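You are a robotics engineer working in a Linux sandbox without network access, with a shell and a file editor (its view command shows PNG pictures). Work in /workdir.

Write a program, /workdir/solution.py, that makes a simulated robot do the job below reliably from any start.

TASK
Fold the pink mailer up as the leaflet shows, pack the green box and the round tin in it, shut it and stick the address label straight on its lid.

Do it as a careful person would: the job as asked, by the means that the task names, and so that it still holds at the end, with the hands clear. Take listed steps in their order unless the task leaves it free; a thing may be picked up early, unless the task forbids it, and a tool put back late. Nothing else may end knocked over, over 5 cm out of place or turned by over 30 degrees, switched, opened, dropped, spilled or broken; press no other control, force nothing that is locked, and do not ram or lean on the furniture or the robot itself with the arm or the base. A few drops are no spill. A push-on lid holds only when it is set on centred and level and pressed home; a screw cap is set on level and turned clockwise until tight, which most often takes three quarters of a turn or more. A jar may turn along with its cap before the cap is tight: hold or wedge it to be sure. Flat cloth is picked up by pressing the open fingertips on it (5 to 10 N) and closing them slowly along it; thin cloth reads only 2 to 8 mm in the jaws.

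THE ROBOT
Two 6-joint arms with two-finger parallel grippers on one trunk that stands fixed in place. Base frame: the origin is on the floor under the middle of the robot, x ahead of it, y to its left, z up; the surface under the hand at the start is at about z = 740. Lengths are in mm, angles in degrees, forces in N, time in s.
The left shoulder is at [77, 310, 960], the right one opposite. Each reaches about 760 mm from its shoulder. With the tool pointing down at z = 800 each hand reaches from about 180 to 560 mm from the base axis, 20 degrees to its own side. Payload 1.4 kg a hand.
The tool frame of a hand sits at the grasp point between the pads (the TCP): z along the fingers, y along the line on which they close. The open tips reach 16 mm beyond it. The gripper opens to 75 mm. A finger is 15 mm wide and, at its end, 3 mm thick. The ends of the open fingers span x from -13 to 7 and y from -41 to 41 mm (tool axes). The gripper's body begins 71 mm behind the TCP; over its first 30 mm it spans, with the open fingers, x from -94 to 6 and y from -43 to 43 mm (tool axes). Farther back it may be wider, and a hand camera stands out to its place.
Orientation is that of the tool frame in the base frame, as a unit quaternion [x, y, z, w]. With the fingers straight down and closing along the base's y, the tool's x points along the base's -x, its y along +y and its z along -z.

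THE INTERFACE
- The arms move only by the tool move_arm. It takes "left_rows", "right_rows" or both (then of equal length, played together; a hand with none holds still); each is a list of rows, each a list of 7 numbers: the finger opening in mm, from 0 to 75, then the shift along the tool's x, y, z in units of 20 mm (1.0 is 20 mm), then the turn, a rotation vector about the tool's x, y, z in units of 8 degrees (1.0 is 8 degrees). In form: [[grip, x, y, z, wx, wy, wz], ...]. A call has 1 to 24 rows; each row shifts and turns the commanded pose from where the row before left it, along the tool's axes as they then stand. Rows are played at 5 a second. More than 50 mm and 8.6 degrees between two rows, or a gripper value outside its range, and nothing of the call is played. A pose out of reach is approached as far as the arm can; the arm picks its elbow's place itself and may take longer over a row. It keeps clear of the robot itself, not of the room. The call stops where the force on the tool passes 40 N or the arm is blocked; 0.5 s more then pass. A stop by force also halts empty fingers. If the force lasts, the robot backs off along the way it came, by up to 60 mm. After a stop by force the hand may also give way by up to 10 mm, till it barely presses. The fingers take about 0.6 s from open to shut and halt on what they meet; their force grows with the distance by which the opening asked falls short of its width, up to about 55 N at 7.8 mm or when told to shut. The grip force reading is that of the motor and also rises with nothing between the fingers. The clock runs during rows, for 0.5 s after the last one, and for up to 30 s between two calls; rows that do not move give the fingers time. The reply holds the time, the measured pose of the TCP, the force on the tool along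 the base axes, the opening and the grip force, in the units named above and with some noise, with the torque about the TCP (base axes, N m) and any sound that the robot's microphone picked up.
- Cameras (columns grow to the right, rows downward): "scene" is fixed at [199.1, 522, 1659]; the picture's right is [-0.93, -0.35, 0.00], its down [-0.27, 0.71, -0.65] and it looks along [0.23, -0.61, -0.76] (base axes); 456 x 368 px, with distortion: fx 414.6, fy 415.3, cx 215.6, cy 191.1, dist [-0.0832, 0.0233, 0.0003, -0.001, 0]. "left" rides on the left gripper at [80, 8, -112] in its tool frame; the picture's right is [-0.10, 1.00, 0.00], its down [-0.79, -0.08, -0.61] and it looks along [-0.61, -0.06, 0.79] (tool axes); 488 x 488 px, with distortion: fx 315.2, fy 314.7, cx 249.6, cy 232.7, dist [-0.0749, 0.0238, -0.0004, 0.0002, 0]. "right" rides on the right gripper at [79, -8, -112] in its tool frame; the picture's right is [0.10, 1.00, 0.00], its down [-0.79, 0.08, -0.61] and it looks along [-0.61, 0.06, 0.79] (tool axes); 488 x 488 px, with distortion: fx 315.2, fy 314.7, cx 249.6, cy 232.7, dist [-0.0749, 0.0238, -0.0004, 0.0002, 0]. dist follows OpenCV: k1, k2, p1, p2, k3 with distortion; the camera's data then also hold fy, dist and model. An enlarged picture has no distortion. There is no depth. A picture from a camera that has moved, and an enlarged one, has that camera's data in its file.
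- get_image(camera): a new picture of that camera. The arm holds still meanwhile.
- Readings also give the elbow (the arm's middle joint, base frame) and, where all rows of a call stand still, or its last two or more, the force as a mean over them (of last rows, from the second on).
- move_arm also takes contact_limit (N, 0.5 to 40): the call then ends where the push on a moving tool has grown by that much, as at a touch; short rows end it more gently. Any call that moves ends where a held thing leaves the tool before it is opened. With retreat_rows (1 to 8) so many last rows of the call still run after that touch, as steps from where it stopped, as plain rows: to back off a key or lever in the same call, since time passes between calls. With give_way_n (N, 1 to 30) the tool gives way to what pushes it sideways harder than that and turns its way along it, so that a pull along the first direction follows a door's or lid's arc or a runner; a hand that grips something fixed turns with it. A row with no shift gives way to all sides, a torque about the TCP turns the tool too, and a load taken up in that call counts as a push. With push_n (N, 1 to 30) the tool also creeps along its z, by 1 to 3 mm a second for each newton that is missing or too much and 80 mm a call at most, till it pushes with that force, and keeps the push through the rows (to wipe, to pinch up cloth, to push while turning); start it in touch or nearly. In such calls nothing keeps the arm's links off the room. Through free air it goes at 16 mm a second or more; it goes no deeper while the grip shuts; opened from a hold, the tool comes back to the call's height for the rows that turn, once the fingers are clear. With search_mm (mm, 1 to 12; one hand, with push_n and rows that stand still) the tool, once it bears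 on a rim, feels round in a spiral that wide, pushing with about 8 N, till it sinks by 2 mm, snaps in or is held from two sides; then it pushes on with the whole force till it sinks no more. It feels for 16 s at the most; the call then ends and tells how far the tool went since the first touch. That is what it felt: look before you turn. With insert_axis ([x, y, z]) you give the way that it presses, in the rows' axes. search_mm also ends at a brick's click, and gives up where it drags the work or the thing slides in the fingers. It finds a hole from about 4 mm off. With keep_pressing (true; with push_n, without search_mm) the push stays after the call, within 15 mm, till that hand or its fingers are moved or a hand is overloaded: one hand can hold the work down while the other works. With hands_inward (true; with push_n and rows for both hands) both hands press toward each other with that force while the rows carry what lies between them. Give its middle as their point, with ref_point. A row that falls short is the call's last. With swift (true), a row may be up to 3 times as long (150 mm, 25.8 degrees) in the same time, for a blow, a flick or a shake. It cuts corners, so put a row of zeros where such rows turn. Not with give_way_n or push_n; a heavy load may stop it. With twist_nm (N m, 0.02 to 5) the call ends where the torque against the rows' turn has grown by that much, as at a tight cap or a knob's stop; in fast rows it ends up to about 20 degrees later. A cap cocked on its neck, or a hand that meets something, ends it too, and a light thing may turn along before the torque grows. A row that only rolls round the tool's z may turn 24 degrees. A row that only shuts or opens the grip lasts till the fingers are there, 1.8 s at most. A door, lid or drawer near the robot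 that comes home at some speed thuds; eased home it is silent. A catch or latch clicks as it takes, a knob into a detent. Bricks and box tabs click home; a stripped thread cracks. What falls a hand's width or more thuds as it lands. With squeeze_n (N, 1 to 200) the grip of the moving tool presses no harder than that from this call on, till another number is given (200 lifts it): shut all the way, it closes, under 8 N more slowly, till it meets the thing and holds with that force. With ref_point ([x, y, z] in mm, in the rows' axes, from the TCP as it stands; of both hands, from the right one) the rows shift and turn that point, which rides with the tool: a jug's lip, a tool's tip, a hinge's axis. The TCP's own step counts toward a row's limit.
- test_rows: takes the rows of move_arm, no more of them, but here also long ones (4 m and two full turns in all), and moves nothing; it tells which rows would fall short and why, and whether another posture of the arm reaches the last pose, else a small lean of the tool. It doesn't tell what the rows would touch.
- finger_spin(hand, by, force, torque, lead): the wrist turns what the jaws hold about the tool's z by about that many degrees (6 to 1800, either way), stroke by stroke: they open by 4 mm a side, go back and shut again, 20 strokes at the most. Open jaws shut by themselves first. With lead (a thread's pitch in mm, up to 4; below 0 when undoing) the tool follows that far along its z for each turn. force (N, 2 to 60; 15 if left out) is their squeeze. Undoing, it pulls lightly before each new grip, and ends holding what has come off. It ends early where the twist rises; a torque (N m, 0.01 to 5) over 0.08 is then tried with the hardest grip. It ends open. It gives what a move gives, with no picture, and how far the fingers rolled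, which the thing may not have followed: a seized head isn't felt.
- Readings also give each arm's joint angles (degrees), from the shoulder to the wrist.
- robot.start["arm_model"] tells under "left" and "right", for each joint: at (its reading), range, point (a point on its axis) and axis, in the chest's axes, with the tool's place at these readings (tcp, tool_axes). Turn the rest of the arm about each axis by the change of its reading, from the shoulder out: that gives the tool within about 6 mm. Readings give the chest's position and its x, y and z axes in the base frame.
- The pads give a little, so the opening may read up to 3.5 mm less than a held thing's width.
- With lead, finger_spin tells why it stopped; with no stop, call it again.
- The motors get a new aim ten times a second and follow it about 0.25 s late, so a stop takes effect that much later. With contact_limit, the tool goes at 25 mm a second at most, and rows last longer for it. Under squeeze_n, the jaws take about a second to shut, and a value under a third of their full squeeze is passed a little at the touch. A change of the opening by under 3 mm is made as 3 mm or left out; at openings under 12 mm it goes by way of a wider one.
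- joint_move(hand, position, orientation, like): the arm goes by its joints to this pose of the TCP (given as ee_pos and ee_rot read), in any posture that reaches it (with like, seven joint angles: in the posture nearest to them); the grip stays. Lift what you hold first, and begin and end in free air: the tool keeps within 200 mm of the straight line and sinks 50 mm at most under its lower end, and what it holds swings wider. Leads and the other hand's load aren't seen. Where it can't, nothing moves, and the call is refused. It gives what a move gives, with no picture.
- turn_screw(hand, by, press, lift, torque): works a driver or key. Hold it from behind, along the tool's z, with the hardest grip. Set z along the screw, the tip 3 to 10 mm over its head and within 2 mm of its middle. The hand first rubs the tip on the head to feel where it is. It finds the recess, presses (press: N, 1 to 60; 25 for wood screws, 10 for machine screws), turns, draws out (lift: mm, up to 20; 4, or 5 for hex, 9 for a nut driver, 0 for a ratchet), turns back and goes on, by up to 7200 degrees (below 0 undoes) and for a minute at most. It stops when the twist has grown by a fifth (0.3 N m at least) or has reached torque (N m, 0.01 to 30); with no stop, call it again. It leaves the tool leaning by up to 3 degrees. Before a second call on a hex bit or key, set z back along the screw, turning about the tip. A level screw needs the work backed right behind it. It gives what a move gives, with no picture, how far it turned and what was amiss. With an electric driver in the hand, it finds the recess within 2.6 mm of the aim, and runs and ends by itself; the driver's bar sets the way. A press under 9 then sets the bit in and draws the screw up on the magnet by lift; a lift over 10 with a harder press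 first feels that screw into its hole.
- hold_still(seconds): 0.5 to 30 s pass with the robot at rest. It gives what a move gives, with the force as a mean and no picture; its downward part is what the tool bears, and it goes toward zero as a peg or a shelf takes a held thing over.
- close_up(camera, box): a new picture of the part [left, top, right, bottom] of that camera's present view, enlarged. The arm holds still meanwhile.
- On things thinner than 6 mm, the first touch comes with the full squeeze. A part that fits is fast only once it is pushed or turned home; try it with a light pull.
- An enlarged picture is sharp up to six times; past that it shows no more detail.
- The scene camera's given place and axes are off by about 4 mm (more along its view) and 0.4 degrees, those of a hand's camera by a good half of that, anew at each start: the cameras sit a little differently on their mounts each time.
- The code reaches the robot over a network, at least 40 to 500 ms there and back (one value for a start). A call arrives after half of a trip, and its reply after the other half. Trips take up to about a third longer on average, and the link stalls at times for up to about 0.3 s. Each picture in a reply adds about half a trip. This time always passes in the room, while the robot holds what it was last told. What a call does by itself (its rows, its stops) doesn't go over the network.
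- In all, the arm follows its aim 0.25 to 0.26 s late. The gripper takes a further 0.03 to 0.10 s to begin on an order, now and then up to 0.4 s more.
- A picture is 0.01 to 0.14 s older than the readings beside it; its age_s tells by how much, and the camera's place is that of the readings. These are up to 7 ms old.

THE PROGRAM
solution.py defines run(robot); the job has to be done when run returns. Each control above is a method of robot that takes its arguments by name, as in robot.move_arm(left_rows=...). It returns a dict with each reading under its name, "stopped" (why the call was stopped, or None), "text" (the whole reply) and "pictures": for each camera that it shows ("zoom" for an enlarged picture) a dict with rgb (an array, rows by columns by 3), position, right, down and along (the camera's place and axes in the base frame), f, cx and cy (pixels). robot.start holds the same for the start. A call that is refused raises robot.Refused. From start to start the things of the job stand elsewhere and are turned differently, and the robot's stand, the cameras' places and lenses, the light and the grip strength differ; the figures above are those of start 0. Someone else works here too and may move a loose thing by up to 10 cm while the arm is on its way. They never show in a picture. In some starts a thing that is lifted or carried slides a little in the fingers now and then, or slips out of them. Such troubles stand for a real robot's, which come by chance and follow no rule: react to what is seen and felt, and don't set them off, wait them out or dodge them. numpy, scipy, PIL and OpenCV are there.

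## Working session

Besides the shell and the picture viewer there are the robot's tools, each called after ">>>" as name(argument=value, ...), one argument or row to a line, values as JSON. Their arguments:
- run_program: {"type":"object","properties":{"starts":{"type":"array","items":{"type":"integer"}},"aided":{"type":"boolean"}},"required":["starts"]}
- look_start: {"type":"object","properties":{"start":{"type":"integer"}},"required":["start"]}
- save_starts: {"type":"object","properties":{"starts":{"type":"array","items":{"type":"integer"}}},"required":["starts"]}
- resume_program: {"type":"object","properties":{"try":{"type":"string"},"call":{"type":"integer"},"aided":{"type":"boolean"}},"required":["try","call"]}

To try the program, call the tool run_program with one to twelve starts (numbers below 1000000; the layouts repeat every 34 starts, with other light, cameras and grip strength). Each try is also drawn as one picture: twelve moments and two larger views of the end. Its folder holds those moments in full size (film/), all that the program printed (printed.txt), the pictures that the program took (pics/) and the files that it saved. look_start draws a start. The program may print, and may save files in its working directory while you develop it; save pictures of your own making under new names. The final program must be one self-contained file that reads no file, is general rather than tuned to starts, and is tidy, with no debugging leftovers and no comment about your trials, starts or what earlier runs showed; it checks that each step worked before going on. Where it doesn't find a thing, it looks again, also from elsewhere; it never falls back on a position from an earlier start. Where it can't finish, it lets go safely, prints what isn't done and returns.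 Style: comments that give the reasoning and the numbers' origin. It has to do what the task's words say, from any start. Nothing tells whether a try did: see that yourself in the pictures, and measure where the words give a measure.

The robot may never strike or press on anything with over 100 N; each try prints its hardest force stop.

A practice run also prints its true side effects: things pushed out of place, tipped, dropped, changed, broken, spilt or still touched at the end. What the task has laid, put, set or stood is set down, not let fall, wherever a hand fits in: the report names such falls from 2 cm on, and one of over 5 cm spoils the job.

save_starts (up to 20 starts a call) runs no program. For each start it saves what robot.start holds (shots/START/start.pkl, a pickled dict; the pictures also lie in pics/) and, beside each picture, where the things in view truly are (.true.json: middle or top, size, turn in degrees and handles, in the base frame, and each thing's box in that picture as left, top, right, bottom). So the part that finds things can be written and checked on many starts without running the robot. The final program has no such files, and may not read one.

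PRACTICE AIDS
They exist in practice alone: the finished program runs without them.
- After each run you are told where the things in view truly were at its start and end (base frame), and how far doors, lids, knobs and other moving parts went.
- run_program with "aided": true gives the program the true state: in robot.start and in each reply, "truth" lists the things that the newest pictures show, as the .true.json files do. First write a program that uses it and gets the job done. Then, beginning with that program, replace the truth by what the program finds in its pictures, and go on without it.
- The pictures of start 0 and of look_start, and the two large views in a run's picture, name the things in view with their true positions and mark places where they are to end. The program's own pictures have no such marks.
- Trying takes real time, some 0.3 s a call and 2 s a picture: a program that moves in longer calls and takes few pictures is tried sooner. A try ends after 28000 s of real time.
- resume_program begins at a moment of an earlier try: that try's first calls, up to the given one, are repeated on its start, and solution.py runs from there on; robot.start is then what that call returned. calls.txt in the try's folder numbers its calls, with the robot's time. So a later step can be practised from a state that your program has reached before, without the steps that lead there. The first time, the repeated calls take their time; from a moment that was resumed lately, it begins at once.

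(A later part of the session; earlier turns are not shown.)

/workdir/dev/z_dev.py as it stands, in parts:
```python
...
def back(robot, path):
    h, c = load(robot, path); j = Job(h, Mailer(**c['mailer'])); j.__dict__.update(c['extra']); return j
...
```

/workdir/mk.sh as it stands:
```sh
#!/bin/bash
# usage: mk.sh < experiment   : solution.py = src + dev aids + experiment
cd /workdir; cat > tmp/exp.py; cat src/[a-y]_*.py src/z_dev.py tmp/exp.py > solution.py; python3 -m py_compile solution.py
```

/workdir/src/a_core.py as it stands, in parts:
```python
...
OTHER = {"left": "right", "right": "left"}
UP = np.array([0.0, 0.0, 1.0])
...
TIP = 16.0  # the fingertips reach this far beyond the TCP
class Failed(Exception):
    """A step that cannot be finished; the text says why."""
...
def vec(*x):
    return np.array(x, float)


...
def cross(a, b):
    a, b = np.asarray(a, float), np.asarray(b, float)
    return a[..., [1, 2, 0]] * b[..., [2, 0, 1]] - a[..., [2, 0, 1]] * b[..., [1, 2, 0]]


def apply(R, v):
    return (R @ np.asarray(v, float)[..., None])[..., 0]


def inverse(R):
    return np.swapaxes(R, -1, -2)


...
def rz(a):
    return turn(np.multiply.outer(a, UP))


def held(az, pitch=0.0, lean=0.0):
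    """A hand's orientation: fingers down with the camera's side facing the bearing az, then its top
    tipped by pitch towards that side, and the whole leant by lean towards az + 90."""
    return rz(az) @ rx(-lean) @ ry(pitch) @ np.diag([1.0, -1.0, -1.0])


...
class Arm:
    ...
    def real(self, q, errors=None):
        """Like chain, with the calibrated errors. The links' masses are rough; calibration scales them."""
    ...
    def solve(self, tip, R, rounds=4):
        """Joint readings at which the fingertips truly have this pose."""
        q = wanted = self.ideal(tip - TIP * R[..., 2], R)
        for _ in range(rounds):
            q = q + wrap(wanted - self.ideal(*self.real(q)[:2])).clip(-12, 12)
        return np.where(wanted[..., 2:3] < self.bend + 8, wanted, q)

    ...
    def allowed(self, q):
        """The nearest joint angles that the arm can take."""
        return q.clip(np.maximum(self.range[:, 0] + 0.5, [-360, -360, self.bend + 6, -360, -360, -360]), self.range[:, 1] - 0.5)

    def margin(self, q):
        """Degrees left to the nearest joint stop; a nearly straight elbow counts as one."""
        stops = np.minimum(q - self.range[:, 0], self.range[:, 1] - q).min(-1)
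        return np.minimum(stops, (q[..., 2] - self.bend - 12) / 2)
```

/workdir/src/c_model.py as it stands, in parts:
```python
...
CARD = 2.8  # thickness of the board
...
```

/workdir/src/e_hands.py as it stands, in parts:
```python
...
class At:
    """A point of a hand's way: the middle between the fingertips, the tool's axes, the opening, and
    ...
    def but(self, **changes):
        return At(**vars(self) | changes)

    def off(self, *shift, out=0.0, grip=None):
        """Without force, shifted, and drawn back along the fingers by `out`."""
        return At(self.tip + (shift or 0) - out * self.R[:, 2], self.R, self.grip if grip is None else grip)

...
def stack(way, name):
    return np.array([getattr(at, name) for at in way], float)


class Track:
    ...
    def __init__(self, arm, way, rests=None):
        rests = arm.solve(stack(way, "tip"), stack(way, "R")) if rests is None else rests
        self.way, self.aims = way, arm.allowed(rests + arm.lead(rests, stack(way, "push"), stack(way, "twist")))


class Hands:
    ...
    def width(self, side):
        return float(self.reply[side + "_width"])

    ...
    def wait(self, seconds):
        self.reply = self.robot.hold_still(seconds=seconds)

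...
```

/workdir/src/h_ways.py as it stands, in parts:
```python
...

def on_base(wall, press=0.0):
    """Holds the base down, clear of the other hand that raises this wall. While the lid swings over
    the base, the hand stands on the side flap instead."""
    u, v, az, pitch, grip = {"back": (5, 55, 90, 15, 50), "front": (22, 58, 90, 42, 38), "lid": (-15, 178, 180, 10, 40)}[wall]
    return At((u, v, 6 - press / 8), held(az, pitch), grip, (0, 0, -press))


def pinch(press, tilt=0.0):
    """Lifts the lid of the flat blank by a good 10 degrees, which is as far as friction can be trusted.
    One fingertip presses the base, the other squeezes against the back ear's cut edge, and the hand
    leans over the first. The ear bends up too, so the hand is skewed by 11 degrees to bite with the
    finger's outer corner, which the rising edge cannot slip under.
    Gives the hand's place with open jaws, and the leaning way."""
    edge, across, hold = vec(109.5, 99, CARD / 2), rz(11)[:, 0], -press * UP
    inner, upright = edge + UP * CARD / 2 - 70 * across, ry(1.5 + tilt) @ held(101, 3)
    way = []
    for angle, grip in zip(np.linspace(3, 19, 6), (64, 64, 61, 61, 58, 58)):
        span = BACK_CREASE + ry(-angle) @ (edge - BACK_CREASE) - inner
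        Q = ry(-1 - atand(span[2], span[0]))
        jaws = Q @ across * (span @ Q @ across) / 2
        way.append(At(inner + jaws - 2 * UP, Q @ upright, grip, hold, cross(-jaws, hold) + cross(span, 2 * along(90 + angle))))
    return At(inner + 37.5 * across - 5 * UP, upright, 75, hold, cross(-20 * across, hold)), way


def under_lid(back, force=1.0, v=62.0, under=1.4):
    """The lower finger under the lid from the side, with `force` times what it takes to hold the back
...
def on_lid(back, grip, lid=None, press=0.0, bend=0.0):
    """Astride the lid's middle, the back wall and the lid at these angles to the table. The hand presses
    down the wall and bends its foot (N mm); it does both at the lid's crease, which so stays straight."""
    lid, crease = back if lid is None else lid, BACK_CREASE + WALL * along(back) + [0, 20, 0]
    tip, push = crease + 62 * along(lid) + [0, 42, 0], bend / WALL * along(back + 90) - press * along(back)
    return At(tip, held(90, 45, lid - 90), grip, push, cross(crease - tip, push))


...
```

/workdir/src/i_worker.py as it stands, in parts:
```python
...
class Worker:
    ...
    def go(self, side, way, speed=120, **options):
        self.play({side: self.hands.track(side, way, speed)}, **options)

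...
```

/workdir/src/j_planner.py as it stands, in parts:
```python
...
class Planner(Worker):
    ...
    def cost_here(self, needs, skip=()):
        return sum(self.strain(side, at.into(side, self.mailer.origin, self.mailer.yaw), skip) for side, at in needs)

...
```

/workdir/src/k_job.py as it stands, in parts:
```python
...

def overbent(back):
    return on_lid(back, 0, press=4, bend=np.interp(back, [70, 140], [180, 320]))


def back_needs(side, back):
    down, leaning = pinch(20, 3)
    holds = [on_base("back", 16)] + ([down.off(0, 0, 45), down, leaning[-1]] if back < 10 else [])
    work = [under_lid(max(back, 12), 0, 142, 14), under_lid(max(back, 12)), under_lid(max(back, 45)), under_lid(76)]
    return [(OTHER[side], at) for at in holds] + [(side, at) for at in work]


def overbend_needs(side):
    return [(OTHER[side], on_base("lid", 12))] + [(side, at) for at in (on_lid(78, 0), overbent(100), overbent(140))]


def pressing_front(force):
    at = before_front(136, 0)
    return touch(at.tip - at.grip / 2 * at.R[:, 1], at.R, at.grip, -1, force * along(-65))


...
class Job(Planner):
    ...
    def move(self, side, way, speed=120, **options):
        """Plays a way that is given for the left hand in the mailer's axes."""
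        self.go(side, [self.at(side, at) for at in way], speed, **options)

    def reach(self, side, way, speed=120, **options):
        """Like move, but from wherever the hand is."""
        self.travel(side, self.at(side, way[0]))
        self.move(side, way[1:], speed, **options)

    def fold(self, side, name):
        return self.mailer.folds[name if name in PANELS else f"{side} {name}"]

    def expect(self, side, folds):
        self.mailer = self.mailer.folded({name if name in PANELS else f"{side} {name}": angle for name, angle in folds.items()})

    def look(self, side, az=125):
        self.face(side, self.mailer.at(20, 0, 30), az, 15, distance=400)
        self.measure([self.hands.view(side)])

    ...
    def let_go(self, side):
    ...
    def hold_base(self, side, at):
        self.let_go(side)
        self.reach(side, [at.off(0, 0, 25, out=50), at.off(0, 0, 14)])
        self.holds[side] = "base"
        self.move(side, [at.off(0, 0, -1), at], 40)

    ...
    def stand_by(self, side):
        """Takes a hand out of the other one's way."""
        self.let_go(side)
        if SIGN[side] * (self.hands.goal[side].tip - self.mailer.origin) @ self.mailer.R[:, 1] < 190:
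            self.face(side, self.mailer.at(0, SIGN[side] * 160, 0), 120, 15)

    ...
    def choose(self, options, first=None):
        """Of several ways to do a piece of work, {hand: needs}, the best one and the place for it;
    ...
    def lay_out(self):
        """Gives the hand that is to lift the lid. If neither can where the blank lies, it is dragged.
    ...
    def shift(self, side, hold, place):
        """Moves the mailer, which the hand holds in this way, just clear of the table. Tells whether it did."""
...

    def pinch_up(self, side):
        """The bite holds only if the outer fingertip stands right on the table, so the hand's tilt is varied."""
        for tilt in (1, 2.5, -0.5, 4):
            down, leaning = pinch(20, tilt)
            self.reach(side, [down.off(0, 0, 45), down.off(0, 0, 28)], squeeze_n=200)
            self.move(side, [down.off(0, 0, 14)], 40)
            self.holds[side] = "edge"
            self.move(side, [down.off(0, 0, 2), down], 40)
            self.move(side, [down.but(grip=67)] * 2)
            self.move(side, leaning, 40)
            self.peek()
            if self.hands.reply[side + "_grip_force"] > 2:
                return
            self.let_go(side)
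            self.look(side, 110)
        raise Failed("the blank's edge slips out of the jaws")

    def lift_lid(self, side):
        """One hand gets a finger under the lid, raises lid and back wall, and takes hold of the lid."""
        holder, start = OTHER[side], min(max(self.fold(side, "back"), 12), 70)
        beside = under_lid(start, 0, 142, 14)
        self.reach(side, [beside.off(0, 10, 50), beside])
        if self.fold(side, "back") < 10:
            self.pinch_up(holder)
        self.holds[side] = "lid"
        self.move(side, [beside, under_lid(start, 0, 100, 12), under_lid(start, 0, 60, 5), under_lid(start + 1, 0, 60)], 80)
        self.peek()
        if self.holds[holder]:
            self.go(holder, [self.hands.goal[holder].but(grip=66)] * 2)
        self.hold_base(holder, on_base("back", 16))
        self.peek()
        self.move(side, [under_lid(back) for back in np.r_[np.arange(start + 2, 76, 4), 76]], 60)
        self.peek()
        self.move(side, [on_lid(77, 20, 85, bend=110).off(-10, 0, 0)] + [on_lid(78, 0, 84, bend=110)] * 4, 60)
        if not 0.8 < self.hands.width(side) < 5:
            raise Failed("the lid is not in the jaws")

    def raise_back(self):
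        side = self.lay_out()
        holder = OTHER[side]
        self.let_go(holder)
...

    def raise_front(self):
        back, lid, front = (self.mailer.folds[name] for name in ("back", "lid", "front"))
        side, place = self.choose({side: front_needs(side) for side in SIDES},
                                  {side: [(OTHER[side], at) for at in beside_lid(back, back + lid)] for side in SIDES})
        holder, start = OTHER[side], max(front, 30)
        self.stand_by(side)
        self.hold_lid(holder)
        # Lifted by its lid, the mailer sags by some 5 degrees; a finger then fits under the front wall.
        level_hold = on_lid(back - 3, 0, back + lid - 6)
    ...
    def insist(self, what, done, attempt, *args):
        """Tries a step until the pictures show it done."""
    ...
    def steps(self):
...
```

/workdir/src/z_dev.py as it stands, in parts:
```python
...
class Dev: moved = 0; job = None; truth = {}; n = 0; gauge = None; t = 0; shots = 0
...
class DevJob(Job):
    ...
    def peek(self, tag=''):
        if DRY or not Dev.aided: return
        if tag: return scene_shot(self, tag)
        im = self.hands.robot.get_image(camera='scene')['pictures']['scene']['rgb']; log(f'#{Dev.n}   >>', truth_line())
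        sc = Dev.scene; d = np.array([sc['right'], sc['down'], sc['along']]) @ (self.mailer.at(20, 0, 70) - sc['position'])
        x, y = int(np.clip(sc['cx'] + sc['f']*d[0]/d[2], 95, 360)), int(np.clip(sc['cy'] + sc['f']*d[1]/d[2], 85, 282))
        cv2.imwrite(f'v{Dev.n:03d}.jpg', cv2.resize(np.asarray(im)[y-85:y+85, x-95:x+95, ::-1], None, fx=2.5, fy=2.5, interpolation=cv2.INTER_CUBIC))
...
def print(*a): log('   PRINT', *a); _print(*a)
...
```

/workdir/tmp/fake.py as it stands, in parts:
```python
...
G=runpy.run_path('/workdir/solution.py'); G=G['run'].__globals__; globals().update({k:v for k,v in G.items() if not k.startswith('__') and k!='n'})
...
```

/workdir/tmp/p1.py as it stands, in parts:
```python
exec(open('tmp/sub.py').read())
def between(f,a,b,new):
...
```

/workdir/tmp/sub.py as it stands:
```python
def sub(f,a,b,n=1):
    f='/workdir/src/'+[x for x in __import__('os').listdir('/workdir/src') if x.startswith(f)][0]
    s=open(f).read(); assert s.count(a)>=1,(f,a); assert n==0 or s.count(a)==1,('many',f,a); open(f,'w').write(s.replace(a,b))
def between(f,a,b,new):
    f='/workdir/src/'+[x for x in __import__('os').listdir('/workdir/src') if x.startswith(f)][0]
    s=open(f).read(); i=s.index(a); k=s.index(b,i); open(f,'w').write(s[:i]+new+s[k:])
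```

```bash
cd /workdir; python3 - <<'E'
exec(open('tmp/sub.py').read())
sub('a','''    def margin(self, q):''','''    def nearest(self, q, tip):
        """Where a joint would pass its stop, the fingertips keep their place and give up their bearing."""
        for _ in range(4):
            q = self.allowed(q)
            p, R, P, A = self.real(q)
            p = p + TIP * R[..., 2]
            free = (self.allowed(q + 0.1) > q) & (self.allowed(q - 0.1) < q)
            J = np.radians(cross(A, p[..., None, :] - P)) * free[..., None]
            q = q + apply(J @ np.linalg.inv(inverse(J) @ J + np.eye(3)), tip - p).clip(-6, 6)
        return self.allowed(q)

    def margin(self, q):''')
sub('e','''        rests = arm.solve(stack(way, "tip"), stack(way, "R")) if rests is None else rests
''','''        if rests is None:
            rests = arm.nearest(arm.solve(stack(way, "tip"), stack(way, "R")), stack(way, "tip"))
''')
sub('h','zip(np.linspace(3, 19, 6), (64, 64, 61, 61, 58, 58))','zip(np.linspace(3, 19, 6), (62, 59, 59, 56, 56, 56))')
sub('h','''    edge, across, hold = vec(109.5, 99, CARD / 2), rz(11)[:, 0], -press * UP
''','''    edge, across, hold = vec(107.5, 99, CARD / 2), rz(11)[:, 0], -press * UP  # the hand flexes 2 mm beyond it
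''')
between('h','def on_base(','def pinch(','''def on_base(wall, press=0.0):
    """Holds the base down, clear of the other hand that raises this wall."""
    u, v, pitch, grip = {"back": (2, 50, 15, 50), "front": (22, 58, 42, 38)}[wall]
    return At((u, v, 6 - press / 8), held(90, pitch), grip, (0, 0, -press))


''')
between('k','def overbent(','def pressing_front','''def overbent(back):
    """Pressed down by 13 N, the base has the friction to stay where it is."""
    return on_lid(back, 0, press=np.interp(back, [70, 90, 110, 140], [5, 12, 11, 6]), bend=np.interp(back, [70, 100, 140], [120, 330, 560]))


def back_needs(side, back):
    down, leaning = pinch(20, 3)
    holds = [on_base("back", 18)] + ([down.off(0, 0, 45), down, leaning[-1]] if back < 10 else [])
    work = [under_lid(max(back, 12), 0, 142, 14), under_lid(max(back, 12)), under_lid(max(back, 45)), on_lid(85, 0), overbent(100)]
    return [(OTHER[side], at) for at in holds] + [(side, at) for at in work]


''')
between('k','    def pinch_up(','    def raise_front(','''    def pinch_up(self, side):
        """The bite holds only if the outer fingertip stands right on the table, so the hand's tilt is varied."""
        for tilt in (1.5, 3, 0, 4.5):
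            down, leaning = pinch(20, tilt)
            self.reach(side, [down.off(0, 0, 45), down.off(0, 0, 28)], squeeze_n=200)
            self.move(side, [down.off(0, 0, 14)], 40)
            self.holds[side] = "edge"
            self.move(side, [down.off(0, 0, 2), down], 40)
            self.move(side, [down.but(grip=grip) for grip in (68, 62, 62)])
            self.move(side, leaning, 40)
            self.peek()
            if self.hands.reply[side + "_grip_force"] > 2:
                return
            self.let_go(side)
            self.look(side, 110)
        raise Failed("the blank's edge slips out of the jaws")

    def lift_lid(self, side, angle):
        """One hand gets a finger under the lid, raises it to this angle, and takes hold of it."""
        holder, start = OTHER[side], min(max(self.fold(side, "back"), 12), angle - 12)
        beside = under_lid(start, 0, 142, 14)
        self.reach(side, [beside.off(0, 10, 50), beside])
        if self.fold(side, "back") < 10:
            self.pinch_up(holder)
        self.holds[side] = "lid"
        self.move(side, [beside, under_lid(start, 0, 100, 12), under_lid(start, 0, 60, 8)], 80)
        if self.holds[holder]:
            self.go(holder, [self.hands.goal[holder].but(grip=66)] * 2)
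        self.hold_base(holder, on_base("back", 18))
        self.peek()
        self.move(side, [under_lid(back) for back in np.r_[np.arange(start, angle - 9, 4), angle - 8]], 60)
        self.peek()
        holding = on_lid(angle - 6, 0, angle, bend=150)
        self.move(side, [holding.off(-10, 0, 0, grip=20)] + [holding] * 3, 60)
        if not 0.8 < self.hands.width(side) < 5:
            raise Failed("the lid is not in the jaws")

    def overbend(self, side, angle, most, seconds):
        """The hand that holds the lid at this angle bends the back wall over, and comes back."""
        self.move(side, [overbent(back) for back in np.r_[np.arange(angle, most, 10), most]], 80)
        self.hands.wait(seconds)
        self.peek()
        self.move(side, [on_lid(back, 0, press=2, bend=4 * (back - 70)) for back in np.arange(most - 15, angle, -15)] + [on_lid(angle - 3, 0, angle)], 80)

    def raise_back(self):
        side = self.lay_out()
        holder = OTHER[side]
        self.let_go(holder)
        self.look(holder, 110)
        # The lower the lid is taken, the farther it stays from the holder's wrist.
        angle = next((angle for angle in (70, 78) if self.cost_here([(side, on_lid(angle - 6, 0, angle))]) < 25), 85)
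        self.lift_lid(side, angle)
        self.stand_by(holder)
        most = next((most for most in (140, 125, 112) if self.cost_here([(side, overbent(most))]) < 40), 100)
        holding = on_lid(angle - 3, 0, angle)
        if most < 140:
            # What the crease keeps of this bend spares the mailer the strain while it is moved.
            self.overbend(side, angle, most, 3)
            self.expect(side, {"back": angle - 6, "lid": 6})
            place = self.choose({side: [(side, at) for at in (holding, overbent(100), overbent(140))]})[1]
            if not self.holds[side]:
                return
            self.shift(side, holding.off(0, 0, 8), place)
            self.peek()
        self.overbend(side, angle, 140, 12)
        self.move(side, [holding.but(grip=50)] * 2 + [holding.off(0, 80, 25, grip=50)])
        self.holds[side] = None
        self.expect(side, {"back": 68, "lid": 0})
        self.look(side, 110)

''')
E
cat > tmp/redo.py <<'E'
"""usage: redo.py run ck [upto] : dry run on from a real checkpoint"""
import sys,glob
src=open('/workdir/tmp/fake.py').read().split("T={t['name']")[0]
d=glob.glob(f'/workdir/runs/{sys.argv[1]}')[0]; k=sys.argv[2]; UPTO=int(sys.argv[3]) if len(sys.argv)>3 else 99; sys.argv[1]=str(int(d.split('start')[1])%34)
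exec(src)
import copy
r=R(); c=G['Counting'](r); j,D=G['unpk'](f'{d}/ck{k}.pkl',c); Dev=G['Dev']; Dev.job=j
for a,v in D.items(): setattr(Dev,a,v)
Dev.aided=True; r.arm=copy.deepcopy(j.hands.arm)
for a in r.arm.values(): a.errors=a.errors*0
r.r.update({a:v for a,v in j.hands.reply.items() if a.startswith(('left','right'))}); G['Job'].TRIES=1
try:
    for i,step in enumerate(j.steps()):
        if int(k)<=i<UPTO: Dev.step=step[0]; G['log']('=====',step[0]); j.insist(*step)
except Failed as e: print('FAILED',e)
E
echo "def run(robot): dev_run(robot, upto=8, extra=True, tries=1)" | ./mk.sh; python3 tmp/redo.py '096*145' 0 2; grep -a "PLAN\|travel:" tmp/dry/9/log.txt | cut -c1-220
```

```text
raising the back wall: the right hand has no free way to [506. -19. 828.]
FAILED raising the back wall
   PLAN [274.8  58.3  10.9] -> [270.    8.   10.9] cost 3 () 0.4s
   PLAN [274.8  58.3  10.9] -> [312.   83.   10.9] cost 3 () 0.5s
   ! travel: the right hand has no free way to [506. -19. 828.] margin 34 gaps [ 60.9 144.  287.5  31.8  64.3] from [168.   66.2 399.6   2.3 270.1]
```

```bash
cd /workdir; wc src/*; cat mk.sh; ls tmp | head -100; ls runs | tail -12
```

```text
   213   1264   8874 src/a_core.py
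    70    537   3439 src/b_shape.py
   140    968   7188 src/c_model.py
   140   1048   8193 src/d_see.py
   154    878   7762 src/e_hands.py
    27    243   1795 src/f_calibrate.py
   118    879   6784 src/g_bench.py
   169   1667   9890 src/h_ways.py
   169   1159   9569 src/i_worker.py
   103    776   6074 src/j_planner.py
   600   3284  29637 src/k_job.py
   178   1392  12155 src/z_dev.py
  2081  14095 111360 total
#!/bin/bash
# usage: mk.sh < experiment   : solution.py = src + dev aids + experiment
cd /workdir; cat > tmp/exp.py; cat src/[a-y]_*.py src/z_dev.py tmp/exp.py > solution.py; python3 -m py_compile solution.py
a.png
b.png
brk.py
cal.py
dry
dryall.sh
e.py
e1.py
e85.py
e86.py
e90.py
e91.py
e92.py
e93.py
exp.py
fake.py
fit.py
geo.py
lay.pkl
lay.py
lg.sh
lib.py
load.py
lv.py
m0.png
m1.png
m2.png
maps.py
mkcal.py
mont.py
o1.py
p1.py
pre.py
rect.png
rect.py
redo.py
res14.pkl
res5.pkl
s0.png
sc.py
st.sh
sub.py
t.py
t1.py
t_cal.py
t_spot.py
tab.py
vs.py
094_start128
094_start130
094_start133
095_start130
096_start137
096_start141
096_start145
096_start150
096_start153
096_start162
096_start164
096_start167
```

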